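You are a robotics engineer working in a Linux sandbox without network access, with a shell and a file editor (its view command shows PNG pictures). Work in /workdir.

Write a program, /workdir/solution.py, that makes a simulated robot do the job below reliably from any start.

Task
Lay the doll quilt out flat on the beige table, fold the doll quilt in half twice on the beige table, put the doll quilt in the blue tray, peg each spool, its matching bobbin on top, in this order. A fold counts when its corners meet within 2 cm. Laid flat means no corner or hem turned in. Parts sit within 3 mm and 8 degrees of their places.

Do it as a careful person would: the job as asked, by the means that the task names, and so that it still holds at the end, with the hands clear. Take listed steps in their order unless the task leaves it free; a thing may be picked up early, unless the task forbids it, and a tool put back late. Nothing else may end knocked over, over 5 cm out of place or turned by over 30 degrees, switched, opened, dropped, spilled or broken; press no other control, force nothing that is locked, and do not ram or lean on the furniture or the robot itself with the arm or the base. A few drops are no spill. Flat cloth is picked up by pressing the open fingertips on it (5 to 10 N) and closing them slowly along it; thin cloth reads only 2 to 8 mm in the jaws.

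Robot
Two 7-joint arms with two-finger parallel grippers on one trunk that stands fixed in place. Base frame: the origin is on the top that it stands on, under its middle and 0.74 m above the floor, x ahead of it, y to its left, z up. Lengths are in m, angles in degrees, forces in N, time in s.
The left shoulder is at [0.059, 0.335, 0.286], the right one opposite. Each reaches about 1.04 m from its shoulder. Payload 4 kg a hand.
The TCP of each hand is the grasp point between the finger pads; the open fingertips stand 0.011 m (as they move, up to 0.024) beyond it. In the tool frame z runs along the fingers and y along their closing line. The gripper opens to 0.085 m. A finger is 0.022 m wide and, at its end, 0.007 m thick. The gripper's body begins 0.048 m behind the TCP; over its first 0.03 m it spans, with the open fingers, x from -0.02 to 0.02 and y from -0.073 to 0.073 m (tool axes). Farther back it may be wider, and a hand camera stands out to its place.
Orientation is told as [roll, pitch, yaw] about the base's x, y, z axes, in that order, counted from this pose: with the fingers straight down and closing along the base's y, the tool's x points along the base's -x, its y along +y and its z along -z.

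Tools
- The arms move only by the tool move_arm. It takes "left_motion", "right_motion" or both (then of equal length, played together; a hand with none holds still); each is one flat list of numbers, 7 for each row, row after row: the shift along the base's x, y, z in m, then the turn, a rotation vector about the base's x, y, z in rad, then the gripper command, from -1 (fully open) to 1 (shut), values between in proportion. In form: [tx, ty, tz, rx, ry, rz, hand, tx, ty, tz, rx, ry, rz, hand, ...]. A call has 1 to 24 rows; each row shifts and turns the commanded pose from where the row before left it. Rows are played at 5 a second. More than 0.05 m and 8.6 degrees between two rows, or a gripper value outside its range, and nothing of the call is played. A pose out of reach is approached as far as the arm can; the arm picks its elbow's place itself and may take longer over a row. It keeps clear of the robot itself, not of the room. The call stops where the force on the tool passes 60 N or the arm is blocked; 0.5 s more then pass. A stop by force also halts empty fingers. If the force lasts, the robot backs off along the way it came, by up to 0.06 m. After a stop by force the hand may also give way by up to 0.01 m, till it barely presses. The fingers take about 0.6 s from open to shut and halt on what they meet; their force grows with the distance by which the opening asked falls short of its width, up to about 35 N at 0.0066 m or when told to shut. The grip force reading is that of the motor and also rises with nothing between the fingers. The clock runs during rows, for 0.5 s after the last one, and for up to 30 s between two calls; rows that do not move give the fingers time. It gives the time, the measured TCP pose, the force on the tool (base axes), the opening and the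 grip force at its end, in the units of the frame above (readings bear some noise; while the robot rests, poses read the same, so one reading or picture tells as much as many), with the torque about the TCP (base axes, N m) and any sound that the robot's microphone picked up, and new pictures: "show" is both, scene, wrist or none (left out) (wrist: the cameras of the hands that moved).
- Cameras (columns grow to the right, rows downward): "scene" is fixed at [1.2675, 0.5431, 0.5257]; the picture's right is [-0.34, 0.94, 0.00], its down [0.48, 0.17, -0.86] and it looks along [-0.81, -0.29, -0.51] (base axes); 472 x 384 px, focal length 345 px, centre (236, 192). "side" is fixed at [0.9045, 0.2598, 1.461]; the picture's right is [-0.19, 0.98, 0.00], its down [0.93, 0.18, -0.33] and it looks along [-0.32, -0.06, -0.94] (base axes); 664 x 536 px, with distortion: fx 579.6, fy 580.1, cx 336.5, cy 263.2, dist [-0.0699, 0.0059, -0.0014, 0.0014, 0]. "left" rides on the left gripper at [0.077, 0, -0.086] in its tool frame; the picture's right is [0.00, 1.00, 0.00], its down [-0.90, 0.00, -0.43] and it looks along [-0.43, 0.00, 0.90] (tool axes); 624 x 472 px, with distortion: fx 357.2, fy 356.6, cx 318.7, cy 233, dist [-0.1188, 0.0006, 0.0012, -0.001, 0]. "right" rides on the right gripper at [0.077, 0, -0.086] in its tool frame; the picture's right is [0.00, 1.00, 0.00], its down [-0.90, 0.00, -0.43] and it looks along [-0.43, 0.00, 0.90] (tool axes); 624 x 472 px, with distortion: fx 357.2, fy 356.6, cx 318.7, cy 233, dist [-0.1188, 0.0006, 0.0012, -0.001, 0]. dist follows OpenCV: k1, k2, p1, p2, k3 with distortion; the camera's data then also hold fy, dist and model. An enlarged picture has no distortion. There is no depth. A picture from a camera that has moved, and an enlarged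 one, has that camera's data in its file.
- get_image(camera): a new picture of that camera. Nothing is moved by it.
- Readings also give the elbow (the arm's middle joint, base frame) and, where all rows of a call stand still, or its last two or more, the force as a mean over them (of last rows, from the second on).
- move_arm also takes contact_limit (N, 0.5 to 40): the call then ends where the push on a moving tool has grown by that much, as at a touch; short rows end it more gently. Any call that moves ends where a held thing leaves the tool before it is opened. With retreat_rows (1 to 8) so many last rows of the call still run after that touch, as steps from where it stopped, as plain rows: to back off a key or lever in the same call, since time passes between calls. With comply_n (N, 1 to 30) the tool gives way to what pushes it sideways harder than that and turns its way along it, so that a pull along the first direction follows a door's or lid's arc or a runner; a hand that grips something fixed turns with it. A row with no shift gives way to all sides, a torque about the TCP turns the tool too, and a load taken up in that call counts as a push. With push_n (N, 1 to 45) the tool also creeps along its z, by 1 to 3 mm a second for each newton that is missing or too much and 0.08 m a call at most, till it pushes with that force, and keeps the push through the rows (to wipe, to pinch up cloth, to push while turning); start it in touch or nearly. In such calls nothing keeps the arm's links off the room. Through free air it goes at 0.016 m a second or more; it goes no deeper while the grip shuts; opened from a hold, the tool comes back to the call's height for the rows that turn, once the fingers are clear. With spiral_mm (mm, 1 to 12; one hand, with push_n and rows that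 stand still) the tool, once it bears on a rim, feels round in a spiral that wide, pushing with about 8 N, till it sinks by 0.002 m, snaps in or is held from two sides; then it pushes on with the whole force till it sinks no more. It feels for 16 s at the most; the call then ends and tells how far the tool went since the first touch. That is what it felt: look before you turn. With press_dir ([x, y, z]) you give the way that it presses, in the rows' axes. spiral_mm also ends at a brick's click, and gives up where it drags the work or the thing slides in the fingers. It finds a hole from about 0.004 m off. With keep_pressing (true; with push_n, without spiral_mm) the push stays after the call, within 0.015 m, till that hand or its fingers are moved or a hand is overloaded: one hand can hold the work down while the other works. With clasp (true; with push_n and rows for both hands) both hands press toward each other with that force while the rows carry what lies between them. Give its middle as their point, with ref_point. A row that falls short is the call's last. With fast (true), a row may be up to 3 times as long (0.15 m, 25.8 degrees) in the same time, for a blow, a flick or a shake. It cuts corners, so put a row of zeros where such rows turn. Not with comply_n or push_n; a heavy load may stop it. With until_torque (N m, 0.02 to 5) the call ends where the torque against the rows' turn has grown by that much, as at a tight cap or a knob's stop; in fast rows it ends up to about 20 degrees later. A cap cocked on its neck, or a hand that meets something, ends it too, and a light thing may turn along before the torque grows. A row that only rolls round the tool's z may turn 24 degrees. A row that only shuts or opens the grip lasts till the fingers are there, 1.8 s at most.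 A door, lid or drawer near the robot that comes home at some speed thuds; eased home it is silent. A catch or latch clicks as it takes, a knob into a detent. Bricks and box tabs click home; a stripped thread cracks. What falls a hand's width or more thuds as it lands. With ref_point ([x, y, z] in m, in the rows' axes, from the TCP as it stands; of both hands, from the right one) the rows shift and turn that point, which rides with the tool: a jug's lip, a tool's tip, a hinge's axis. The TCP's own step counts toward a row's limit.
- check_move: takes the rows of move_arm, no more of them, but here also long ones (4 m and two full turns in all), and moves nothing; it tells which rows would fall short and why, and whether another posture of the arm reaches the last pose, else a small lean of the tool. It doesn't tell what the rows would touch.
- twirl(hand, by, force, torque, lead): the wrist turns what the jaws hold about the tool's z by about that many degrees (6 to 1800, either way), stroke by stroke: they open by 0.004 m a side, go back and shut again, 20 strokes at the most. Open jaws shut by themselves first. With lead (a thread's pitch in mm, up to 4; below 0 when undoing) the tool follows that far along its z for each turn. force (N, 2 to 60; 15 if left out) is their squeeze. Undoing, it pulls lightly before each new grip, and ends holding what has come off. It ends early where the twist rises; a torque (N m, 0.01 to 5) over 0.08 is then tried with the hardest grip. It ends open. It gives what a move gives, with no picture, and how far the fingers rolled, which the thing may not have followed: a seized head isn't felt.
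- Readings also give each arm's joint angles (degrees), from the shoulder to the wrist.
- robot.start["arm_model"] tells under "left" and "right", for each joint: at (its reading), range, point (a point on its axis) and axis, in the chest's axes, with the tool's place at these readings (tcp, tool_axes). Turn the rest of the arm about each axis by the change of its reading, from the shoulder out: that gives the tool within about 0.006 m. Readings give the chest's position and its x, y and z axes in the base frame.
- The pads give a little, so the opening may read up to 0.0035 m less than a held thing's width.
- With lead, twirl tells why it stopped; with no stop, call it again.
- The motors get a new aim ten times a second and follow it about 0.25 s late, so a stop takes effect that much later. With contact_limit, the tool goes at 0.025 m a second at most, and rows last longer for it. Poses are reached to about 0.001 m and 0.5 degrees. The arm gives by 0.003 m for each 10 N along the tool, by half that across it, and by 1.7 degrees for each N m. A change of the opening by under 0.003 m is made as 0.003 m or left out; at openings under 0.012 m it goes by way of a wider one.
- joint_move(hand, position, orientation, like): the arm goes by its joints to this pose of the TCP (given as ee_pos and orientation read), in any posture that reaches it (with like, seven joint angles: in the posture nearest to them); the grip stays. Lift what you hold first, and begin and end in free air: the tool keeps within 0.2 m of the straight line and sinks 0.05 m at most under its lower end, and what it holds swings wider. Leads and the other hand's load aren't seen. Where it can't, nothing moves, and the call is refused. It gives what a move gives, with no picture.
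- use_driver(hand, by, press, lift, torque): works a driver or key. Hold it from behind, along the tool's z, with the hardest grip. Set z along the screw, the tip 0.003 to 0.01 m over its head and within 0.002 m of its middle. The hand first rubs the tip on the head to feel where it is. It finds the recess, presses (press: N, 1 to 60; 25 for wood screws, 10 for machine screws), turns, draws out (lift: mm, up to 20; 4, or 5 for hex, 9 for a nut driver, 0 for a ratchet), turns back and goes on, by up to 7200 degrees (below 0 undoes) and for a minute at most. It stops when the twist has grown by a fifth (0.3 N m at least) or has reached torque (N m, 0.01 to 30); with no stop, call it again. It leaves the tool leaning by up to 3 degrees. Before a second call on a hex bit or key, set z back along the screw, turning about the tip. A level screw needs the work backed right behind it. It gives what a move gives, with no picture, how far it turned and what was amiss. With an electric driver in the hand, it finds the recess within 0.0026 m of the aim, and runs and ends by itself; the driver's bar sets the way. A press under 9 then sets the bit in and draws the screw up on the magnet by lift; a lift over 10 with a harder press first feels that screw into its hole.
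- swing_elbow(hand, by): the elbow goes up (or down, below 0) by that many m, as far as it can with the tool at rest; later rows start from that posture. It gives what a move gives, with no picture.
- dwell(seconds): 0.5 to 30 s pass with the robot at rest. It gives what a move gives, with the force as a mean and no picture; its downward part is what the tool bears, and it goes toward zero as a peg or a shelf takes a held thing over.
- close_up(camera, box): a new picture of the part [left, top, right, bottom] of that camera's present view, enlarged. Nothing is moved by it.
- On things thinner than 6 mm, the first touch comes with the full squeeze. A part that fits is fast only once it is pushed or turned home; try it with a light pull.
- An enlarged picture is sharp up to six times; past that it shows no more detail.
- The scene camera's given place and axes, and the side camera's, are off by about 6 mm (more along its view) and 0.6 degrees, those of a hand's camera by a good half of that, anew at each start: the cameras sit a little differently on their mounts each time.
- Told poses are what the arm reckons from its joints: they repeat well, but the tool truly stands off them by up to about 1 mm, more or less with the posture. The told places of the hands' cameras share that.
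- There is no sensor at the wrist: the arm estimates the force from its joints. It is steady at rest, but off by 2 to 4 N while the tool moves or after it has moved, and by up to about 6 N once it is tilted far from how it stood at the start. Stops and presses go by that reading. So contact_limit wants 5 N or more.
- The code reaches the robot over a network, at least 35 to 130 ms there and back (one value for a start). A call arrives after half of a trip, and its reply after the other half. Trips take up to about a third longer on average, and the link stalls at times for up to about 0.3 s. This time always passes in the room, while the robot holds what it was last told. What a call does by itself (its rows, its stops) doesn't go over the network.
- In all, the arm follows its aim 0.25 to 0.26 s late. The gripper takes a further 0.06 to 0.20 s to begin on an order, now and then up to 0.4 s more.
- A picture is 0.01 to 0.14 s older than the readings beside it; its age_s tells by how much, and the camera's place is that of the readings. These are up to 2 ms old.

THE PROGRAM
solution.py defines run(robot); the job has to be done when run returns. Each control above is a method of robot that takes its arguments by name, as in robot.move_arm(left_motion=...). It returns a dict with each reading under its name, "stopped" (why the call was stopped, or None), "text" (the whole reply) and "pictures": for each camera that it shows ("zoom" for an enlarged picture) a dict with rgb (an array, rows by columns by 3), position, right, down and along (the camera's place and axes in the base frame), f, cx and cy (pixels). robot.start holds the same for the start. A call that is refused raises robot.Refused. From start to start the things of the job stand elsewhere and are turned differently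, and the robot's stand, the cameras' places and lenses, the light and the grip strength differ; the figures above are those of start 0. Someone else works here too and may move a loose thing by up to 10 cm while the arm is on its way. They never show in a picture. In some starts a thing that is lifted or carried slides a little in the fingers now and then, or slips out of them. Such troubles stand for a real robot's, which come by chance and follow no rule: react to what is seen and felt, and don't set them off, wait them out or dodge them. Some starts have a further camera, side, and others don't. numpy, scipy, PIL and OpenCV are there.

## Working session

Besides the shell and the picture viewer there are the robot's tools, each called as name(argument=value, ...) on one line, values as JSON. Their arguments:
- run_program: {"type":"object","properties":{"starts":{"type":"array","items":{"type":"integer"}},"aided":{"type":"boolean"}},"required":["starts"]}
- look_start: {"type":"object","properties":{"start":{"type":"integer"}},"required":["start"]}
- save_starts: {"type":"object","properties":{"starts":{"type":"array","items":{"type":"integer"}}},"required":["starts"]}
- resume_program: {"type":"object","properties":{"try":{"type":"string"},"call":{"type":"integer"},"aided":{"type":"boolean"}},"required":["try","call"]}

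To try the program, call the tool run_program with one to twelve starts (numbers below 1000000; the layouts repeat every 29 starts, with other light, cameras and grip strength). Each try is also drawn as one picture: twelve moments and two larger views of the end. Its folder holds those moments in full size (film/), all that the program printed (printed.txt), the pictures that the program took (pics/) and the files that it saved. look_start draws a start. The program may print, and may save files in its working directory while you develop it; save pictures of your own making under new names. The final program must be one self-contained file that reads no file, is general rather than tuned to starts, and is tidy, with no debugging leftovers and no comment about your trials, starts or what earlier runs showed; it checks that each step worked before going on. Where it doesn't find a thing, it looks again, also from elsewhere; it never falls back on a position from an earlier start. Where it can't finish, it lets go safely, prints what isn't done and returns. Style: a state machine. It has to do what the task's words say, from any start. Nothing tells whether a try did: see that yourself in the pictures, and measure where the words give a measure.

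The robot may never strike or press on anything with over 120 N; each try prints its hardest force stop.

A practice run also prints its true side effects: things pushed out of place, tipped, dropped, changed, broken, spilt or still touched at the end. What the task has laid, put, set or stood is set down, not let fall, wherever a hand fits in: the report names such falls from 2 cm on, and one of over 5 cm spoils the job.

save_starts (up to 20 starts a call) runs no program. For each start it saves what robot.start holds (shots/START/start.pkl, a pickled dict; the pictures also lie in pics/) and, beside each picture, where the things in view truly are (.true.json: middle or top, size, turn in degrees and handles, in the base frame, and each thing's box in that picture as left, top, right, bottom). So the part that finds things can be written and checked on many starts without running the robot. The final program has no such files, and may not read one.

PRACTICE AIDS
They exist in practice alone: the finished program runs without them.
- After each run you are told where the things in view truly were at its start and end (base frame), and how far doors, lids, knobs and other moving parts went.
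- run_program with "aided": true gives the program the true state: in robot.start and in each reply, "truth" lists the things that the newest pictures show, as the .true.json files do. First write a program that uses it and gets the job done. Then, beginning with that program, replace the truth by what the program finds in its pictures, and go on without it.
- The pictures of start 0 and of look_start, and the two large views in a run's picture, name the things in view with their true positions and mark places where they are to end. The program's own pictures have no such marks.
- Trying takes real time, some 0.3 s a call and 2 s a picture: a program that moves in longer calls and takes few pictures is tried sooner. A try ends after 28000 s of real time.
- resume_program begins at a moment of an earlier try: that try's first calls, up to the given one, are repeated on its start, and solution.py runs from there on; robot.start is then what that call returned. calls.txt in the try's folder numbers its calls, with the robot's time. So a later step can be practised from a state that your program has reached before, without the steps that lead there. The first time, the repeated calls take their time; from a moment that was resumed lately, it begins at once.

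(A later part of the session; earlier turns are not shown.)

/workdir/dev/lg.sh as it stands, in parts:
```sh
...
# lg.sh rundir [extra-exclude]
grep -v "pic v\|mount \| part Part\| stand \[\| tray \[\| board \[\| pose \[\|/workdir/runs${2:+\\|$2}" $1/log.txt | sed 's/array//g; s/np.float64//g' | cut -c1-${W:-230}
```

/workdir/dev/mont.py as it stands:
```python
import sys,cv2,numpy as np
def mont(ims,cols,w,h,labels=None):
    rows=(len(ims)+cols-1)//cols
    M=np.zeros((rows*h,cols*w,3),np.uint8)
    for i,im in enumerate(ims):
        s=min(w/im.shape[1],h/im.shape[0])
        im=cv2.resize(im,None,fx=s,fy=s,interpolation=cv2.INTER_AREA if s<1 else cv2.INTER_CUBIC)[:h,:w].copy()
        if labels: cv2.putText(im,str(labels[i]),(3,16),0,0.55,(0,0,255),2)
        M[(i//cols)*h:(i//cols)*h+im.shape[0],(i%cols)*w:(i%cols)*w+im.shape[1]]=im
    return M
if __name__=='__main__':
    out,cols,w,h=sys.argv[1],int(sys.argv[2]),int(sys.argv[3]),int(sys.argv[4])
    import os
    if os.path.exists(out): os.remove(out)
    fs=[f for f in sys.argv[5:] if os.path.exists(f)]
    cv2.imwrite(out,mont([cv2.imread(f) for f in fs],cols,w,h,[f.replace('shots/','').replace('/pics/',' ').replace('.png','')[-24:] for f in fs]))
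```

resume_program(try="028_start18", call=138, aided=true)

```text
start 18: the program ran to its end; ended at 330 s after 22 calls; force stops 0; side effects: none; picture: runs/046_start18/film.png
truly, at the start (base frame, m): doll quilt middle [0.553, 0.446, 0.021], its own corners [[0.593, 0.469, 0.001], [0.584, 0.377, 0.001], [0.448, 0.509, 0.003], [0.599, 0.592, 0.002]], 29% lying open; beige table top [0.172, 0.082, 0.0], turned 45.0 degrees; basket top [0.236, -0.192, 0.004], turned 39.0 degrees; peg stand middle [0.682, 0.361, 0.042], turned 35.0 degrees; teal quilting spool middle [0.782, 0.363, 0.013], turned -161.0 degrees; teal bobbin middle [0.755, 0.162, 0.014], turned -110.0 degrees; orange quilting spool middle [0.782, 0.283, 0.03], turned 40.0 degrees; orange bobbin middle [0.784, 0.215, 0.014], turned 40.0 degrees; blue tray middle [0.236, -0.192, 0.02], turned 39.0 degrees
truly, at the end (base frame, m): doll quilt middle [0.363, 0.162, 0.007], its own corners [[0.281, 0.079, 0.001], [0.28, 0.125, 0.007], [0.289, 0.094, 0.001], [0.279, 0.08, 0.003]], 26% lying open; beige table top [0.172, 0.082, 0.0], turned 45.0 degrees; basket top [0.236, -0.192, 0.004], turned 39.0 degrees; peg stand middle [0.682, 0.361, 0.042], turned 35.0 degrees; teal quilting spool middle [0.782, 0.363, 0.013], turned -161.0 degrees; teal bobbin middle [0.755, 0.162, 0.014], turned -110.0 degrees; orange quilting spool middle [0.782, 0.283, 0.03], turned 40.0 degrees; orange bobbin middle [0.784, 0.215, 0.014], turned 40.0 degrees; blue tray middle [0.236, -0.192, 0.02], turned 39.0 degrees; peg stand parts board middle [0.784, 0.249, 0.004], turned 40.0 degrees
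```

```bash
cd /workdir; grep -h "CFG\|REL\|Trace\|MISHAP\|Error\|gather" runs/04[1-6]_*/log.txt | grep -v touch | sed 's/np.float64//g' | cut -c1-200; python3 dev/mont.py /tmp/m.png 4 400 320 runs/04[1-6]_*/s0*.jpg
```

```text
 282.5 CFG {'span2': 0.095, 'l2': 0.013}
 299.1 REL closed   [(-132, -53, 1), (132, -62, 1), (133, -66, 4), (-131, -50, 4)] all 266 top 36 gaps 0.0035 0.0032
 302.9 REL carried  [(-27, -48, 55), (-12, -66, 54), (-2, -63, 52), (-28, -29, 62)] all 44 top 215 gaps 0.0032 0.0032
 305.8 REL carried  [(-147, -49, 6), (-147, -53, 8), (-136, -63, 1), (-145, -36, 6)] all 29 top 38 gaps 0.0032 0.0035
 309.9 REL released [(-145, -48, 7), (-144, -52, 8), (-134, -63, 1), (-142, -35, 6)] all 30 top 47 gaps 0.0347 0.0353
 282.5 CFG {'span2': 0.095, 'l2': 0.011, 'o2': 0.0}
 299.6 REL closed   [(-129, -64, 1), (129, -65, 1), (127, -71, 4), (-130, -64, 4)] all 260 top 38 gaps 0.0032 0.0028
 303.4 REL carried  [(-23, -63, 54), (-14, -65, 53), (-4, -63, 53), (-24, -64, 62)] all 22 top 217 gaps 0.0024 0.0028
 306.2 REL carried  [(-148, -60, 7), (-147, -61, 6), (-136, -69, 1), (-147, -55, 7)] all 19 top 39 gaps 0.0024 0.0032
 310.9 REL released [(-147, -60, 7), (-146, -61, 6), (-135, -69, 1), (-146, -55, 7)] all 19 top 17 gaps 0.0357 0.0347
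 282.5 CFG {'lead': 4}
 299.4 REL closed   [(-130, -73, 1), (133, -67, 1), (136, -67, 4), (-130, -74, 4)] all 267 top 33 gaps 0.0049 0.0053
 303.1 REL carried  [(-31, -67, 53), (-27, -66, 53), (-13, -73, 52), (-32, -73, 59)] all 20 top 214 gaps 0.0038 0.0032
 305.9 REL carried  [(-148, -64, 3), (-145, -60, 2), (-133, -68, 1), (-149, -70, 4)] all 16 top 35 gaps 0.0038 0.0032
 309.8 REL released [(-149, -61, 3), (-145, -59, 2), (-133, -66, 1), (-150, -68, 4)] all 17 top 29 gaps 0.0353 0.0353
 282.5 CFG {'lead': 5, 'o2': 0.0}
 300.6 REL closed   [(-130, -77, 1), (126, -81, 1), (126, -83, 5), (-130, -79, 4)] all 257 top 34 gaps 0.0028 0.0032
 304.2 REL carried  [(-41, -71, 60), (-27, -76, 56), (-12, -77, 53), (-44, -74, 62)] all 33 top 215 gaps 0.0024 0.0032
 307.0 REL carried  [(-144, -73, 2), (-132, -76, 2), (-111, -81, 1), (-145, -75, 4)] all 35 top 36 gaps 0.0028 0.0032
 311.7 REL released [(-143, -75, 1), (-133, -77, 1), (-111, -82, 1), (-146, -77, 4)] all 35 top 28 gaps 0.0347 0.0353
 282.5 CFG {'pre': 1, 'w2': 0.045, 'push2': 7}
 297.9 REL closed   [(-30, -323, 1), (146, -116, 1), (141, -118, 5), (-33, -313, 4)] all 272 top 41 gaps 0.0851 0.0028
 300.9 REL released [(-42, -336, 1), (157, -105, 1), (154, -109, 5), (-45, -331, 4)] all 305 top 31 gaps 0.0851 0.0395
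 318.3 REL closed   [(-128, -69, 1), (143, -74, 1), (131, -86, 2), (-128, -63, 4)] all 272 top 35 gaps 0.0038 0.0035
 322.0 REL carried  [(-30, -66, 60), (-22, -73, 42), (-9, -92, 55), (-31, -63, 61)] all 37 top 217 gaps 0.0038 0.0028
 324.9 REL carried  [(-147, -65, 2), (-140, -63, 1), (-108, -102, 1), (-149, -63, 6)] all 57 top 39 gaps 0.0038 0.0032
 330.4 REL released [(-148, -64, 2), (-141, -63, 1), (-109, -102, 1), (-149, -62, 6)] all 56 top 25 gaps 0.0347 0.0347
 282.5 CFG {'pre': 1, 'w2': 0.045, 'push2': 7, 'o2': 0.0}
 298.0 REL closed   [(-29, -326, 1), (134, -120, 1), (135, -119, 4), (-26, -329, 4)] all 265 top 38 gaps 0.0851 0.0024
 301.0 REL released [(-41, -340, 1), (138, -111, 1), (141, -109, 4), (-40, -343, 4)] all 296 top 32 gaps 0.0851 0.0403
 318.2 REL closed   [(-130, -69, 1), (135, -76, 1), (134, -78, 5), (-134, -68, 4)] all 270 top 34 gaps 0.0038 0.0038
 322.6 REL carried  [(-27, -86, 57), (-10, -62, 40), (1, -73, 52), (-29, -86, 59)] all 36 top 215 gaps 0.0021 0.0038
 325.4 REL carried  [(-144, -92, 1), (-148, -46, 8), (-137, -77, 1), (-146, -91, 3)] all 47 top 36 gaps 0.0024 0.0038
 330.3 REL released [(-143, -92, 1), (-149, -46, 7), (-137, -77, 1), (-146, -91, 3)] all 46 top 27 gaps 0.0353 0.0353
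```

View /tmp/m.png

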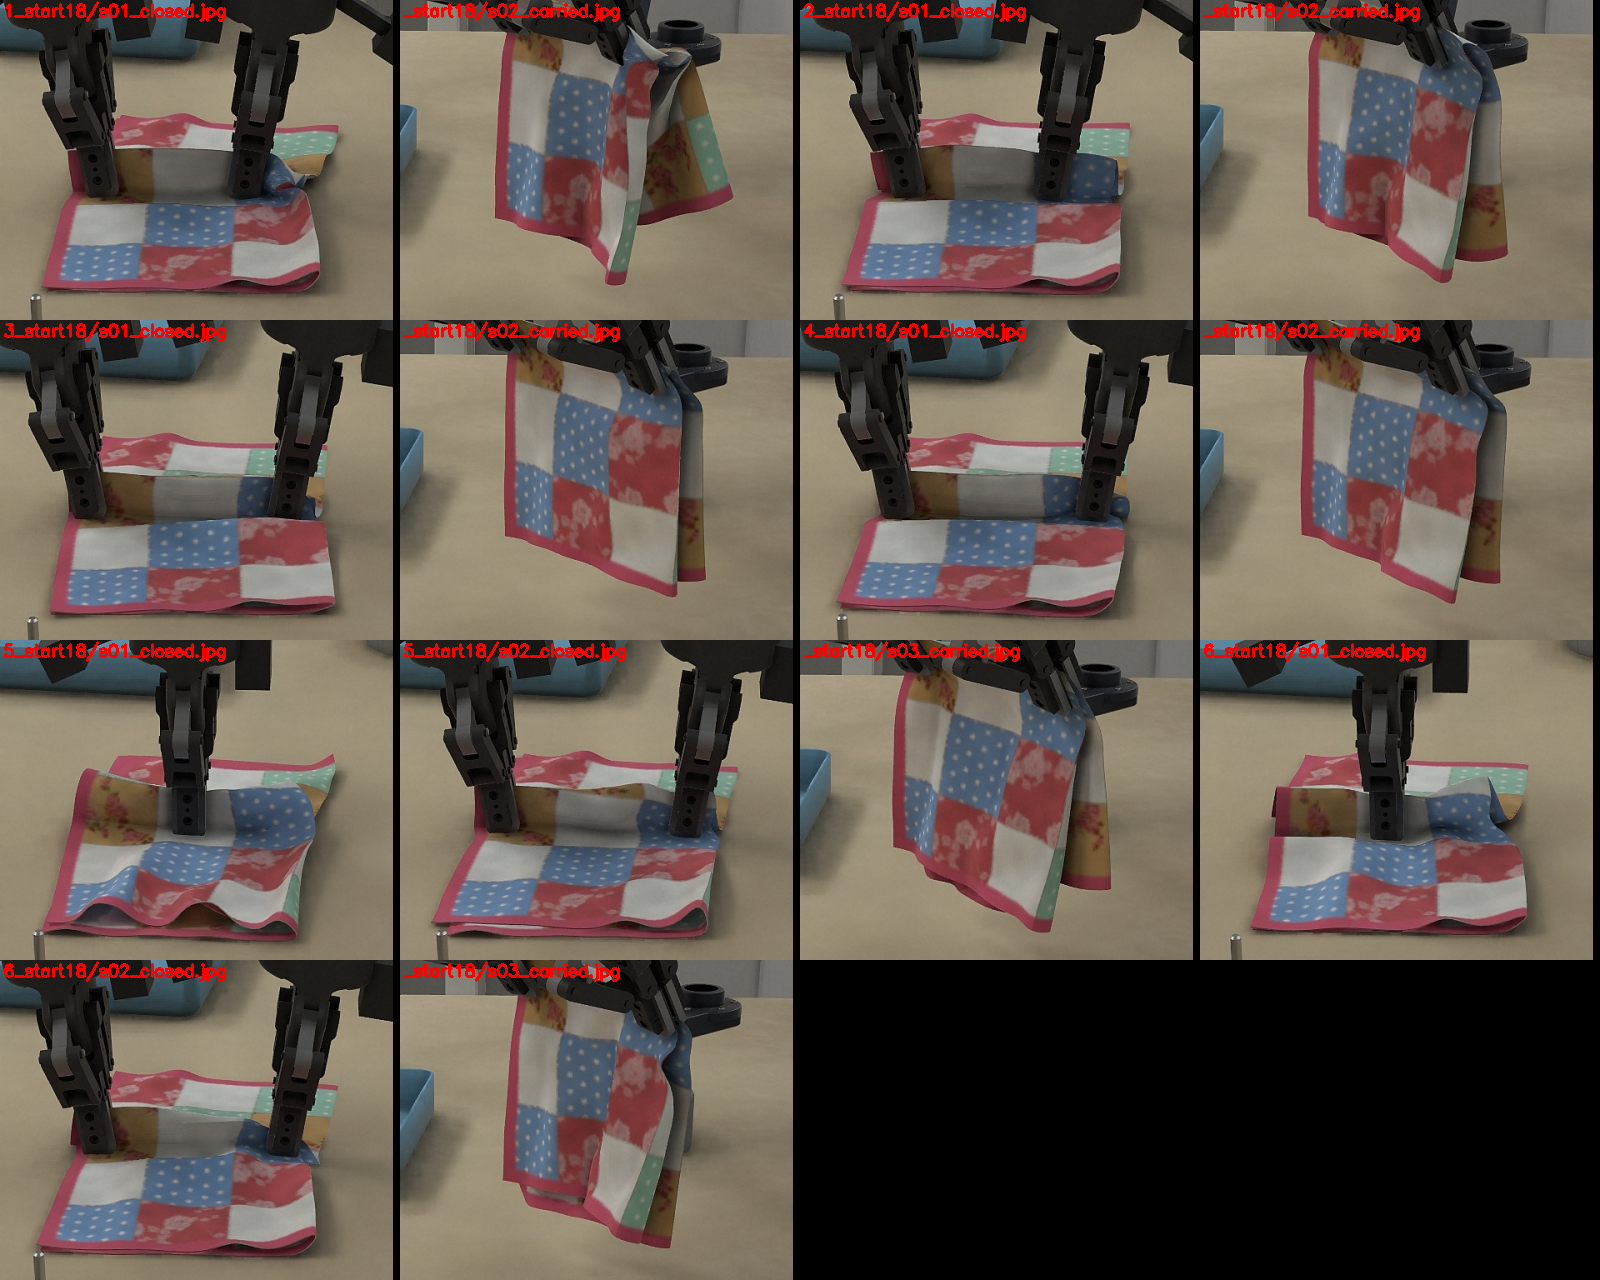

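```bash
cd /workdir && ls && wc -l src/*.py dev/*.py && cat src/a_core.py
```

```text
__pycache__
bak
dev
pics
runs
shots
solution.py
src
start0
view
   276 src/a_core.py
   212 src/b_vision.py
   166 src/c_things.py
   154 src/d_quilt.py
    69 src/e_scene.py
   354 src/f_cloth.py
   259 src/g_parts.py
   194 src/h_job.py
   100 dev/dbg.py
    20 dev/e1.py
    49 dev/e10.py
    37 dev/e11.py
    46 dev/e12.py
    16 dev/e13.py
    21 dev/e2.py
    29 dev/e3.py
     9 dev/e4.py
    40 dev/e5.py
    36 dev/e6.py
    30 dev/e7.py
    30 dev/e8.py
    37 dev/e9.py
    27 dev/kin.py
    11 dev/ld.py
    69 dev/lib0.py
    73 dev/lib1.py
    25 dev/lq.py
    27 dev/map.py
    16 dev/mont.py
     8 dev/qm.py
     5 dev/r_all.py
    28 dev/r_peg.py
     3 dev/sub.py
     9 dev/summ.py
    15 dev/summ2.py
    34 dev/t_cal.py
    29 dev/t_cal2.py
    24 dev/t_cal3.py
    17 dev/t_cl.py
     9 dev/t_hold.py
    19 dev/t_m.py
    34 dev/t_parts.py
     8 dev/t_q.py
     8 dev/t_q2.py
     7 dev/t_s.py
    61 dev/x1.py
    25 dev/x2.py
    23 dev/x3.py
    12 dev/x4.py
  2810 total
"""Lay out the doll quilt, fold it twice, put it in the tray, then peg the spools and bobbins.

Lengths are in metres and angles in degrees, in the robot's base frame. A hand's pose is its
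TCP, a yaw, and a tilt: the level vector along which the fingers lean off straight down. The
hand's camera sits on the side opposite to the yaw's direction.
"""
from contextlib import suppress
from dataclasses import dataclass
from enum import Enum

import cv2
import numpy as np
from scipy import ndimage
from scipy.spatial import cKDTree
from scipy.spatial.transform import Rotation

HANDS = ("left", "right")
SHOULDER = {"left": np.array([0.06, 0.33, 0.286]), "right": np.array([0.06, -0.33, 0.286])}
PARKING = {"left": np.array([0.46, 0.53, 0.25]), "right": np.array([0.46, -0.36, 0.25])}
ROOM_BEHIND = {"left": 0.025, "right": 0.1}
UPPER_ARM, FOREARM, WRIST_TO_TCP = 0.421, 0.314, 0.309
FULL_GAP = 0.085
ARM_GIVE = 0.0003
CAMERA_IN_TOOL = np.array([0.077, 0.0, -0.086])
CAMERA_PITCH = 25.5
FINGER_OUTLINE = np.array([[0.0081, 0.050, 0.011], [0.0081, 0.043, 0.011],
                           [-0.0115, 0.043, 0.011], [-0.0115, 0.043, -0.015]])

# The table that carries the robot: U runs along it, V across it away from its front edge.
TABLE_YAW = 45.0
U = np.array([np.cos(np.radians(TABLE_YAW)), np.sin(np.radians(TABLE_YAW))])
V = np.array([-U[1], U[0]])
TABLE_U, TABLE_V = (-0.53, 0.89), (-0.464, 0.336)
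TABLE_RGB = np.array([198.0, 180.0, 143.0])


class Mishap(Exception):
    """A step went wrong; the hands let go and the step is tried afresh."""


# ---------------------------------------------------------------------------- geometry

def norm(v):
    return float(np.linalg.norm(v))


def unit(v):
    return np.asarray(v, float) / max(norm(v), 1e-9)


def heading(v):
    return float(np.degrees(np.arctan2(v[1], v[0])))


def along(angle):
    return np.array([np.cos(np.radians(angle)), np.sin(np.radians(angle))])


def across(v):
    return np.array([-v[1], v[0]])


def wrap(angle):
    return (angle + 180.0) % 360.0 - 180.0


def at(xy, z):
    return np.array([xy[0], xy[1], z], float)


def on_table(points, margin=0.0):
    u, v = points[..., :2] @ U, points[..., :2] @ V
    return ((u > TABLE_U[0] + margin) & (u < TABLE_U[1] - margin)
            & (v > TABLE_V[0] + margin) & (v < TABLE_V[1] - margin))


@dataclass
class Rect:
    centre: np.ndarray
    angle: float
    size: tuple

    @property
    def axes(self):
        return np.array([along(self.angle), along(self.angle + 90)])

    def distance(self, points):
        """Distance of points from the outline, below zero inside."""
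        over = abs((points[..., :2] - self.centre) @ self.axes.T) - np.array(self.size) / 2
        return np.linalg.norm(np.maximum(over, 0), axis=-1) + np.minimum(over.max(-1), 0)

    def grid(self, step):
        a, b = (np.linspace(-s / 2, s / 2, int(s / step) + 2) for s in self.size)
        return self.centre + np.stack(np.meshgrid(a, b), -1).reshape(-1, 2) @ self.axes

    def rim(self, step):
        points = self.grid(step)
        return points[self.distance(points) > -step / 4]


# ---------------------------------------------------------------------------- arms

def tool_axes(yaw, tilt=(0.0, 0.0)):
    lean = Rotation.from_rotvec(np.radians([tilt[1], -tilt[0], 0.0]))
    return (lean * Rotation.from_euler("z", yaw, degrees=True)).as_matrix() @ np.diag([-1.0, 1.0, -1.0])


def leaning(yaw, lean):
    """The tilt that turns the hand about its closing line, bringing the camera over the tips."""
    return -lean * along(yaw)


def easy_yaw(hand, xy):
    """The yaw that leaves the last joint in the middle of its range."""
    return heading(np.asarray(xy)[:2] - SHOULDER[hand][:2]) + 180.0


def in_reach(hand, p, yaw, tilt):
    """Whether the arm takes this pose with its elbow up and room left in its joints."""
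    fingers = tool_axes(yaw, tilt)[:, 2]
    wrist = p - WRIST_TO_TCP * fingers - SHOULDER[hand]
    far, out = norm(wrist), norm(wrist[:2])
    if not 0.27 < far < 0.712 or out < 0.2 or abs(wrap(yaw - easy_yaw(hand, p))) > 163:
        return False
    slope = np.arctan2(wrist[2], out) - np.arccos((far**2 + FOREARM**2 - UPPER_ARM**2) / (2 * far * FOREARM))
    forearm = at(unit(wrist[:2]) * np.cos(slope), np.sin(slope))
    elbow_out = out - FOREARM * np.cos(slope)
    return bool(forearm @ fingers > np.cos(np.radians(106)) and elbow_out > -ROOM_BEHIND[hand])


def reaching_tilt(hand, p):
    """The least lean, away from the shoulder or toward it, that brings p within reach."""
    yaw = easy_yaw(hand, p)
    for lean in sorted(range(-30, 60), key=abs):
        if in_reach(hand, p, yaw, leaning(yaw, lean)):
            return leaning(yaw, lean)
    return leaning(yaw, 45.0)


def tip_reach(gap):
    """How far the fingertips stand beyond the TCP."""
    return float(np.interp(gap, [0.0, 0.04, 0.06, 0.08, FULL_GAP], [0.0245, 0.024, 0.0205, 0.014, 0.011]))


def hand_boxes(gap):
    """The hand as boxes (middle, half size) in the tool frame; the fingers come first."""
    tip, half = tip_reach(gap), gap / 2
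    boxes = []
    for side in (-1, 1):
        boxes += [((0, side * (half + 0.004), tip - 0.007), (0.011, 0.004, 0.007)),
                  ((0, side * (half + 0.008), tip - 0.026), (0.011, 0.008, 0.012)),
                  ((0, side * (half + 0.012), tip - 0.050), (0.018, 0.020, 0.012))]
    boxes += [((0, 0, -0.066), (0.02, 0.052 + half / 2, 0.018)),
              ((0, 0, -0.19), (0.045, 0.05, 0.11)),
              ((0.072, 0, -0.105), (0.028, 0.045, 0.022))]
    return np.array(boxes, float)


def clearance(p, axes, gap, points):
    """The least distance between the hand in this pose and any of the points."""
    if not len(points):
        return 1.0
    boxes = hand_boxes(gap)
    over = abs(((points - p) @ axes)[:, None] - boxes[:, 0]) - boxes[:, 1]
    return float((np.linalg.norm(np.maximum(over, 0), axis=-1) + np.minimum(over.max(-1), 0)).min())


def grip_command(gap):
    return float(np.clip(1 - 2 * gap / FULL_GAP, -1, 1))


class Arms:
    """Moves the two hands through way points and keeps their latest readings."""

    def __init__(self, robot):
        self.robot = robot
        self.read = robot.start
        self.grip = {h: grip_command(self.gap(h)) for h in HANDS}

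    def pos(self, hand):
        return np.array(self.read[hand + "_ee_pos"], float)

    def axes(self, hand):
        turn = Rotation.from_euler("xyz", self.read[hand + "_orientation"], degrees=True)
        return turn.as_matrix() @ tool_axes(0.0)

    def gap(self, hand):
        return self.read[hand + "_finger_gap"]

    def joints(self, hand):
        return self.read[hand + "_joint angles"]

    def pose(self, hand):
        """[x, y, z, yaw, tilt x, tilt y], the yaw counted as the last joint is wound."""
        p, axes = self.pos(hand), self.axes(hand)
        tilt = unit(axes[:2, 2]) * np.degrees(np.arccos(np.clip(-axes[2, 2], -1, 1)))
        yaw = heading((tool_axes(0.0) @ tool_axes(0.0, tilt).T @ axes)[:, 1]) - 90
        wound = easy_yaw(hand, p) + self.joints(hand)[6] * (-1 if hand == "left" else 1)
        return np.array([*p, wound + wrap(yaw - wound), *tilt])

    def play(self, rows, may_stop=False, **options):
        """Plays rows for one hand or both; tells whether they were cut short."""
        for first in range(0, len(next(iter(rows.values()))), 24):
            part = {h: np.array(r[first:first + 24], float) for h, r in rows.items()}
            self.read = self.robot.move_arm(**{h + "_motion": r.ravel().tolist() for h, r in part.items()}, **options)
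            self.grip.update({h: r[-1, 6] for h, r in part.items()})
            if self.read["stopped"]:
                if may_stop or "contact_limit" in options:
                    return True
                raise Mishap(self.read["stopped"])
        return False

    def move(self, ways, step=0.045, **options):
        """Takes hands through way points: dicts with any of p, yaw, tilt and gap.

        What a way point leaves out stays as it is; the tilt "reach" is the least that serves.
        """
        now = {h: self.pose(h) for h in ways}
        axes = {h: self.axes(h) for h in ways}
        grip = dict(self.grip)
        rows = {h: [] for h in ways}
        for leg in zip(*ways.values()):
            change, count = {}, 1
            for hand, way in zip(ways, leg):
                p = np.array(way.get("p", now[hand][:3]), float)
                middle = easy_yaw(hand, p)
                yaw = middle + wrap(way["yaw"] - middle) if "yaw" in way else now[hand][3]
                tilt = way.get("tilt", now[hand][4:])
                tilt = reaching_tilt(hand, p) if isinstance(tilt, str) else tilt
                change[hand] = np.array([*p, yaw, *tilt]) - now[hand]
                if "gap" in way:
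                    grip[hand] = grip_command(way["gap"])
                count = max(count, int(np.ceil(norm(change[hand][:3]) / step - 1e-6)),
                            int(np.ceil(norm(change[hand][3:]) / 7.7)))
            for hand in ways:
                for _ in range(count):
                    now[hand] = now[hand] + change[hand] / count
                    turned = tool_axes(now[hand][3], now[hand][4:])
                    turn = Rotation.from_matrix(turned @ axes[hand].T).as_rotvec()
                    rows[hand].append([*change[hand][:3] / count, *turn, grip[hand]])
                    axes[hand] = turned
        stopped = self.play(rows, **options)
        for hand in ways:
            if not stopped and not options.get("may_stop") and norm(self.pos(hand) - now[hand][:3]) > 0.02:
                log('   SHORT', hand, self.pos(hand), now[hand].round(3), self.joints(hand), self.read['text'][:400])  #DBG
                raise Mishap("the %s hand falls short" % hand)
        return stopped

    def go(self, hand, *ways, **options):
        return self.move({hand: ways}, **options)

    def travel(self, hand, p, yaw, tilt, height=0.15, **way):
        """Goes to a pose by rising first, swinging round the shoulder no lower than height, then sinking."""
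        start, ways = self.pose(hand), []
        if norm(start[:2] - p[:2]) > 0.02 and start[2] < height - 0.01:
            start[2] = height
            ways.append(dict(p=start[:3]))
        middle = easy_yaw(hand, p)
        end = np.array([*p[:2], max(p[2], height), middle + wrap(yaw - middle), *tilt])
        radii = [norm(q[:2] - SHOULDER[hand][:2]) for q in (start, end)]
        for t in np.linspace(0, 1, 2 + int(abs(middle - easy_yaw(hand, start)) / 20))[1:]:
            q = start + t * (end - start)
            q[:2] = SHOULDER[hand][:2] + unit(q[:2] - SHOULDER[hand][:2]) * np.interp(t, [0, 1], radii)
            ways.append(dict(p=q[:3], yaw=q[3], tilt=q[4:], **way))
        if p[2] < height:
            ways.append(dict(p=p))
        self.go(hand, *ways)

    def park(self, hand):
        """Takes a hand out of the other one's way and out of its pictures."""
        p = PARKING[hand]
        if norm(self.pos(hand) - p) > 0.08:
            self.travel(hand, p, TABLE_YAW + 180, (0.0, 0.0), gap=FULL_GAP)

    def set_gap(self, hands, gap):
        self.move({h: [dict(gap=gap)] * 3 for h in hands})
```

```bash
cd /workdir && cat src/f_cloth.py
```

```text
# ---------------------------------------------------------------------------- handling the quilt

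@dataclass
class Pinch:
    """Where open fingertips press on the cloth, and how the hand shifts while they close."""
    xy: np.ndarray
    yaw: float
    lean: float
    width: float
    shift: tuple = (0.0, 0.0)


PACKET_SPAN, PACKET_YAW = 0.128, TABLE_YAW + 40


def stance(hand, direction, span):
    """The yaw and lean of one of two hands side by side, the left one toward the direction.

    Hands that are close lean apart, to keep their wrists clear of each other.
    """
    lean = np.interp(span, [PACKET_SPAN, 0.22], [9.0, 0.0]) * (1 if hand == "left" else -1)
    return (direction, lean) if span < 0.16 and (span > 0.115 or hand == "right") else (direction + 180, -lean)


def pair(middle, z, direction, span, trail=(0.0, 0.0)):
    """Way points for both hands side by side. trail is a further tilt, for hands that are close."""
    ways = {}
    for hand, side in zip(HANDS, (1, -1)):
        yaw, lean = stance(hand, direction, span)
        ways[hand] = dict(p=at(middle + side * span / 2 * along(direction), z), yaw=yaw,
                          tilt="reach" if span > 0.22 or z > 0.26 else leaning(yaw, lean) + trail)
    return ways


class QuiltHandler:
    """Looks at, spreads, folds and carries the quilt.

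    Cloth is always lifted clear and then drawn over the table as it is lowered, so that it
    comes to lie straight behind the hands.
    """

    HELD_GAP = 0.0009

    def __init__(self, arms, eyes, scene):
        self.arms, self.eyes, self.scene = arms, eyes, scene
        self.area = None
        self.untouched = False

    def look(self):
        """Finds the quilt's whole outline from above, with more pictures where one doesn't do."""
        scene = self.scene
        near = self.area.centre if scene.quilt is None else scene.quilt.centre
        spots = [self.area.centre + u * U + v * V for u, v in ((0, 0), (0.27, 0.1), (-0.3, -0.05), (0.27, -0.12))]
        hand = "left" if near @ U > self.area.centre @ U + 0.12 or near @ U < self.area.centre @ U - 0.15 else "right"
        aim, views = near, []
        for _ in range(5):
            self.arms.park(HANDS[hand == "left"])
            offset, height = (0.11, 0.51) if hand == "right" else (0.0, 0.42)
            views.append(self.eyes.look_down(hand, aim - offset * U, height, TABLE_YAW + 180))
            scene.note_furniture(views[-1])
            quilt = find_quilt(views, near, scene)
            if quilt is not None and not len(quilt.hidden):
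                scene.quilt, self.untouched = quilt, True
                show(quilt)  #DBG
                return quilt
            if quilt is None:
                hand, near, views = "left", spots[0], []
                spots.append(spots.pop(0))
            aim = near if quilt is None else 0.7 * quilt.hidden[len(quilt.hidden) // 2] + 0.3 * quilt.centre
        raise Mishap("the whole quilt doesn't show")

    def feasible(self, pinches):
        """Gives each pinch the least lean that its hand can take there; tells whether all have one."""
        obstacles = self.scene.obstacles(cloth=False)
        for hand, pinch in pinches.items():
            for lean in sorted(pinch.lean + np.arange(-30, 31, 2), key=lambda lean: abs(lean - pinch.lean)):
                tilt = leaning(pinch.yaw, lean)
                if (all(in_reach(hand, at(pinch.xy, z), pinch.yaw, tilt) for z in (0.02, 0.12))
                        and clearance(at(pinch.xy, 0.022), tool_axes(pinch.yaw, tilt), pinch.width, obstacles) > 0.005):
                    pinch.lean = lean
                    break
            else:
                return False
        return True

    def touch(self, pinches, quilt):
        """Sets the open fingertips on the cloth, after a closer look at each spot."""
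        arms, self.untouched = self.arms, False
        ways = {h: [dict(p=at(p.xy, 0.10), yaw=p.yaw, tilt=leaning(p.yaw, p.lean), gap=p.width)] for h, p in pinches.items()}
        if len(pinches) == 2:
            apart = pinches["left"].xy - pinches["right"].xy
            aside = unit(apart) * max(0.32 - norm(apart), 0.0) / 2
            for hand, side in zip(HANDS, (1, -1)):
                ways[hand].insert(0, dict(ways[hand][0], p=at(pinches[hand].xy + side * aside, 0.17)))
        else:
            (hand, only), = pinches.items()
            arms.park(HANDS[hand == "left"])
            ways[hand].insert(0, dict(ways[hand][0], p=at(only.xy, 0.17)))
        arms.move(ways)
        for hand, pinch in pinches.items():
            if norm(arms.pos(hand) - at(pinch.xy, 0.10)) > 0.006:
                raise Mishap("the %s hand doesn't get to the quilt" % hand)
            if quilt is None: continue  #DBG
            drift = quilt.drift(self.eyes.look(hand), pinch.xy)
            if drift is not None:
                pinch.xy = pinch.xy + drift
            elif not quilt.still_at(self.eyes.last, pinch.xy):
                raise Mishap("the quilt has moved")
        arms.move({h: [dict(p=at(p.xy, 0.036), yaw=p.yaw, tilt=leaning(p.yaw, p.lean))] for h, p in pinches.items()})
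        arms.move({h: [dict(p=at(p.xy, 0.005))] for h, p in pinches.items()}, step=0.005, contact_limit=6)
        mark('touch', arms)  #DBG

    def pinch(self, pinches, quilt, push=7):
        """Presses the open fingertips on the cloth and closes them along it."""
        arms = self.arms
        self.touch(pinches, quilt)
        arms.play({h: [[*np.divide(p.shift, 4), 0, 0, 0, 0, grip] for grip in np.linspace(arms.grip[h], 1, 5)[1:]]
                   + [[0, 0, 0, 0, 0, 0, 1]] for h, p in pinches.items()}, push_n=push)
        mark('closed', arms)  #DBG
        self.check_grip(pinches)

    def gather(self, pinches, quilt, press):
        """A pinch for several layers: slow, and under a steady press that keeps them from sliding on each other."""
        arms = self.arms
        self.touch(pinches, quilt)
        ways = {h: [] for h in pinches}
        for hand, pinch in pinches.items():
            start = arms.pos(hand)
            for closed, share in zip((0, 0, 0, 0.04, 0.08, 0.13, 0.19, 0.26, 0.34, 0.43, 0.53, 0.64, 0.76, 0.88, 1, 1, 1), [1] * 13 + [0.7] + [0.3] * 3):
                gap = pinch.width * (1 - closed)
                longer = (tip_reach(gap) - tip_reach(pinch.width)) * arms.axes(hand)[:, 2]
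                ways[hand].append(dict(p=start + at(closed * np.array(pinch.shift), -share * press * ARM_GIVE) - longer, gap=gap))
        k = PAR.get('lead', 0) if len(ways) == 2 and pinch.shift[0] == 0 else 0  #DBG
        if k: ways = dict(left=ways['left'][:1] * k + ways['left'], right=ways['right'] + ways['right'][-1:] * k)  #DBG
        arms.move(ways)
        mark('closed', arms)  #DBG
        self.check_grip(pinches)

    def check_grip(self, hands):
        for hand in hands:
            if self.arms.gap(hand) < self.HELD_GAP:
                raise Mishap("the %s hand has no cloth" % hand)

    def carry(self, pairs, step=0.045):
        self.arms.move({h: [ways[h] for ways in pairs] for h in HANDS}, step=step)
        mark('carried', self.arms)  #DBG
        self.check_grip(HANDS)

    def held_pair(self):
        """The middle between the hands, and the direction and distance from the right one to the left."""
        left, right = (self.arms.pos(h)[:2] for h in HANDS)
        return (left + right) / 2, heading(left - right), norm(left - right)

    def release(self, hands, gap):
        """Opens the fingers and draws them out of the cloth, the two hands away from each other."""
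        arms = self.arms
        arms.set_gap(hands, gap)
        out = {h: arms.pos(h) - 0.05 * arms.axes(h)[:, 2] for h in hands}
        ways = {h: [dict(p=p), dict(p=at(p, max(p[2], 0.13)))] for h, p in out.items()}
        if len(hands) == 2:
            middle, direction, span = self.held_pair()
            for hand, way in pair(middle, 0.2, direction, max(span, 0.32)).items():
                ways[hand].append(dict(p=way["p"], tilt="reach"))
        while arms.move(ways, may_stop=True) and "left the tool" in arms.read["stopped"]:
            pass
        mark('released', arms)  #DBG

    def put_down(self):
        """After a mishap, lowers whatever cloth is still held onto the work area and lets go."""
        arms, area = self.arms, self.area
        shut = [h for h in HANDS if arms.grip[h] > 0.99]
        if any(arms.gap(h) >= self.HELD_GAP and arms.pos(h)[2] > 0.06 for h in shut):
            middle, direction, span = self.held_pair()
            close = len(shut) == 2 and span < 0.16
            high, angle = (0.24, PACKET_YAW + 30) if close else (0.39, area.angle)
            path = [(area.centre + 0.06 * V, high), (area.centre + 0.03 * V, 0.2), (area.centre - 0.1 * V, 0.05)]
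            if len(shut) == 2:
                pairs = [pair(middle, high, direction, span)] + [pair(xy, z, angle, span) for xy, z in path]
                ways = {h: [ways[h] for ways in pairs] for h in HANDS}
            else:
                ways = {h: [dict(p=at(xy, z), tilt="reach") for xy, z in [(arms.pos(h), high)] + path] for h in shut}
            arms.move(ways, may_stop=True)
            self.scene.quilt = None
        if shut:
            self.release(shut, 0.04)

    def drape(self, quilt, skip):
        """Lifts the quilt by a corner, or the likeliest thing to one, and draws it out along its diagonal."""
        arms, hand = self.arms, "left"
        merit = (np.minimum(quilt.turn, 90) / 90 + quilt.is_hem + 4 * np.linalg.norm(quilt.outline - quilt.centre, axis=1))
        choices = []
        for i in np.argsort(-merit):
            if len(choices) <= skip and all(norm(quilt.outline[i] - c.xy) > 0.05 for c in choices):
                inward = quilt.inward_at(i)
                options = [Pinch(quilt.outline[i] + 0.038 * inward, heading(inward) + turn, 0.0, 0.05) for turn in (90, -90)]
                choices += [p for p in options if self.feasible({hand: p})][:1]
        if not choices:
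            raise Mishap("no edge of the quilt is in reach")
        log('DRAPE', skip, round(choices[-1].xy @ U, 3), round(choices[-1].xy @ V, 3))  #DBG
        self.pinch({hand: choices[-1]}, quilt)
        forward = -unit(self.area.axes.sum(0))
        ways = [dict(p=at(self.area.centre + d * forward, z), yaw=heading(forward) - 90, tilt="reach")
                for d, z in ((-0.28, 0.48), (-0.23, 0.34), (0.12, 0.07), (0.21, 0.04))]
        arms.go(hand, dict(p=at(arms.pos(hand), 0.12)), dict(p=at((arms.pos(hand)[:2] + quilt.centre) / 2, 0.36), tilt="reach"), ways[0])
        mark('hanging', arms)  #DBG
        self.check_grip([hand])
        arms.go(hand, *ways[1:], step=0.035)
        self.release([hand], 0.05)
        self.scene.quilt = None

    def edge_pinches(self, edge, inset, depth, width):
        """A pinch across an edge near each of its ends, or None if the hands can't get there."""
        for give in ((0, 0), (0.025, 0), (0, 0.025), (0.05, 0), (0, 0.05)):
            spots = edge.spots(inset + give[0], inset + give[1])
            if abs(wrap(heading(spots[0] - spots[1]) - TABLE_YAW - 35)) > 90:
                spots.reverse()
            apart = spots[0] - spots[1]
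            pinches = {h: Pinch(xy + depth * edge.inward, *stance(h, heading(apart), norm(apart)), width, width / 2 * edge.inward)
                       for h, xy in zip(HANDS, spots)}
            if norm(apart) > 0.18 and self.feasible(pinches):
                return pinches
        return None

    def spread(self, quilt, edges):
        """Lifts the quilt by the best of these edges, pulls that taut and lays it down square."""
        def merit(edge, pinches):
            return min(norm(pinches["left"].xy - pinches["right"].xy), 0.28) + 0.14 * edge.hem

        grasps = [(edge, pinches) for edge in edges for pinches in [self.edge_pinches(edge, PAR.get('inset', 0.022), 0.034, 0.05)] if pinches]
        if not grasps:
            return False
        edge, pinches = max(grasps, key=lambda grasp: merit(*grasp))
        log('SPREAD', round(edge.length, 3), round(edge.hem, 2), [(round(p.xy @ U, 3), round(p.xy @ V, 3), p.lean) for p in pinches.values()])  #DBG
        self.pinch(pinches, quilt)
        arms, area = self.arms, self.area
        middle, direction, span = self.held_pair()
        forward = -np.sign(edge.inward @ across(along(direction))) * area.axes[1]
        centre = area.centre + np.clip((middle - quilt.centre) @ along(direction), -0.03, 0.03) * area.axes[0]
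        arms.move({h: [dict(p=at(arms.pos(h), 0.12))] for h in HANDS})
        self.carry([pair((middle + quilt.centre) / 2, 0.3, direction, span),
                    pair(centre - 0.08 * forward, 0.39, (direction + area.angle) / 2, span),
                    pair(centre - 0.16 * forward, 0.39, area.angle, span)])
        taut = pair(centre - 0.16 * forward, 0.39, area.angle, max(span, 0.37))
        arms.move({h: [dict(p=taut[h]["p"])] for h in HANDS}, step=0.004, contact_limit=5)
        log('stretch', round(span, 3), round(self.held_pair()[2], 3))  #DBG
        self.check_grip(HANDS)
        span = max(span, self.held_pair()[2] - 0.008)
        self.carry([pair(centre + d * forward, z, area.angle, span) for d, z in
                    ((-0.21, 0.35), (-0.18, 0.29), (0.03, 0.10), (0.145, 0.07), (0.11, 0.033))], step=0.03)
        if PAR.get('rel', 1):
            arms.move({h: [dict(p=at(arms.pos(h), 0.015))] for h in HANDS}, step=0.005, contact_limit=5)
            arms.play({h: [[*(0.045 * forward + outward * 0.004 * area.axes[0]) / 4, 0, 0, 0, 0, grip]
                           for grip in np.linspace(1, grip_command(0.05), 5)[1:]] for h, outward in zip(HANDS, (1, -1))}, push_n=5)
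        self.release(HANDS, 0.05)
        self.scene.quilt = None
        return True

    def smooth(self, quilt):
        """Presses on a whole hem and drags the quilt by it, which draws out the rucks behind."""
        arms, area = self.arms, self.area
        hems = [edge for edge in quilt.edges if edge.hem > 0.85 and edge.length > 0.29 and abs(edge.inward @ area.axes[1]) > 0.8]
        drags = []
        for edge in hems:
            spots = self.edge_pinches(edge, 0.035, 0.024, 0.02)
            forward = -np.sign(edge.inward @ area.axes[1]) * area.axes[1]
            lead = (edge.points.mean(0) - area.centre) @ forward
            if spots and lead < QUILT_SIDE / 2 + 0.03:
                drags.append((np.ptp(edge.depths) + 0.2 * lead, edge, spots, forward, lead))
        if not drags:
            return False
        _, edge, spots, forward, lead = min(drags, key=lambda drag: drag[0])
        log('SMOOTH', round(lead, 3), forward @ V)  #DBG
        self.touch(spots, quilt)
        middle, _, span = self.held_pair()
        aside = (middle - area.centre) @ area.axes[0] - np.clip((edge.points.mean(0) - area.centre) @ area.axes[0], -0.03, 0.03)
        goal = area.centre + (max(QUILT_SIDE / 2, lead + 0.055) - 0.024) * forward + aside * area.axes[0]
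        arms.play({h: [[*(way["p"] - arms.pos(h))[:2] / 7, 0, 0, 0, 0, arms.grip[h]]] * 7
                   for h, way in pair(goal, 0.0, area.angle, span + 0.008).items()}, push_n=5)
        self.release(HANDS, 0.02)
        self.scene.quilt = None
        return True

    def line_pinches(self, middle, direction, span, width, shift=(0.0, 0.0)):
        """Two pinches across a line, or None if the hands can't get there."""
        pinches = {h: Pinch(way["p"][:2], *stance(h, direction, span), width, shift)
                   for h, way in pair(middle, 0.0, direction, span).items()}
        return pinches if self.feasible(pinches) else None

    def first_fold_pinches(self, quilt):
        return self.line_pinches(quilt.box.centre, quilt.box.angle, quilt.box.size[0] - 0.035, 0.05)

    def fold_once(self, quilt):
        """Lifts the flat quilt along its middle and lays the two halves down on each other."""
        pinches = self.first_fold_pinches(quilt)
        self.pinch(pinches, quilt)
        middle, direction, span = self.held_pair()
        centre, forward = self.area.centre, self.area.axes[1]
        self.carry([pair(middle, 0.05, direction, span), pair(middle - 0.04 * forward, 0.2, direction, span)]
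                   + [pair(centre + d * forward, z, self.area.angle, span) for d, z in
                      ((-0.14, 0.20), (-0.11, 0.15), (0.0, 0.05), (0.04, 0.035))], step=0.03)
        self.release(HANDS, 0.05)
        self.scene.quilt = None

    def lay_packet(self, goal, angle, path):
        """Lifts what both hands hold, swings it round to an angle and lays it down with the fingers trailing.

        The path's points are the distance ahead of the goal, the height, and the lean of the fingers.
        """
        middle, direction, span = self.held_pair()
        span += PAR.get('st', 0.004)
        forward = along(angle - 90)
        ahead, high, lean = path[0]
        turns = [(t, direction + t * (angle - direction)) for t in (1 / 3, 2 / 3)]
        self.carry([pair(middle, 0.05, direction, span), pair(middle, high, direction, span)]
                   + [pair(middle + t * (goal + ahead * forward - middle), high, turned, span, -t * lean * along(turned - 90)) for t, turned in turns]
                   + [pair(goal + ahead * forward, high, angle, span, -lean * forward)], step=0.04)
        self.carry([pair(goal + d * forward, z, angle, span, -lean * forward) for d, z, lean in path[1:]], step=0.03)
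        self.release(HANDS, 0.035)
        self.scene.quilt = None

    def fold_twice(self, quilt):
        """Lifts the folded strip across its middle and lays the two halves down on each other."""
        box = quilt.box
        direction = box.angle + 90 * (box.size[0] > box.size[1])
        middle = box.centre + PAR.get('o2', 0.003) * along(direction + 90) - PAR.get('l2', 0.003) * along(direction)
        if PAR.get('pre'):  #DBG
            self.gather({'right': Pinch(middle, direction, 0.0, FULL_GAP)}, quilt, 24); self.release(['right'], 0.04); quilt = None  #DBG
        pinches = self.line_pinches(middle, direction, PAR.get('span2', PACKET_SPAN), PAR.get('w2', FULL_GAP))
        if pinches is None:
            return False
        self.gather(pinches, quilt, PAR.get('push2', 25))
        self.lay_packet(self.area.centre - 0.03 * U + 0.02 * V, PACKET_YAW,
                        ((-0.14, 0.21, 35), (-0.09, 0.15, 35), (0.0, 0.065, 35), (0.025, 0.04, 35), (0.04, 0.03, 35)))
        return True

    def stow(self, quilt):
        """Lifts the packet by its second fold and lays it into the tray, square with the walls."""
        box, tray = quilt.box, self.scene.tray
        turns = int(np.round((PACKET_YAW - box.angle) / 90))
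        direction = box.angle + 90 * turns
        inward = along(direction + 90)
        width = PAR.get('w3', 0.07)
        edge = box.centre - inward * (np.roll(box.size, turns)[1] / 2 - width / 2 + PAR.get('d3', 0.01))
        edge = edge + along(direction) * quilt.middle_along(edge, along(direction))
        pinches = self.line_pinches(edge, direction, PACKET_SPAN, width, width / 2 * inward)
        if pinches is None:
            return False
        self.gather(pinches, quilt, PAR.get('push3', 12))
        square = (tray.angle - TABLE_YAW + 45) % 90 - 45
        self.lay_packet(tray.centre, TABLE_YAW + 90 + np.clip(square, -25, 15),
                        PAR.get('path3', ((-0.07, 0.20, 35), (-0.07, 0.16, 35), (-0.05, 0.125, 30), (0.02, 0.06, 20), (0.035, 0.04, 20))))
        return True
```

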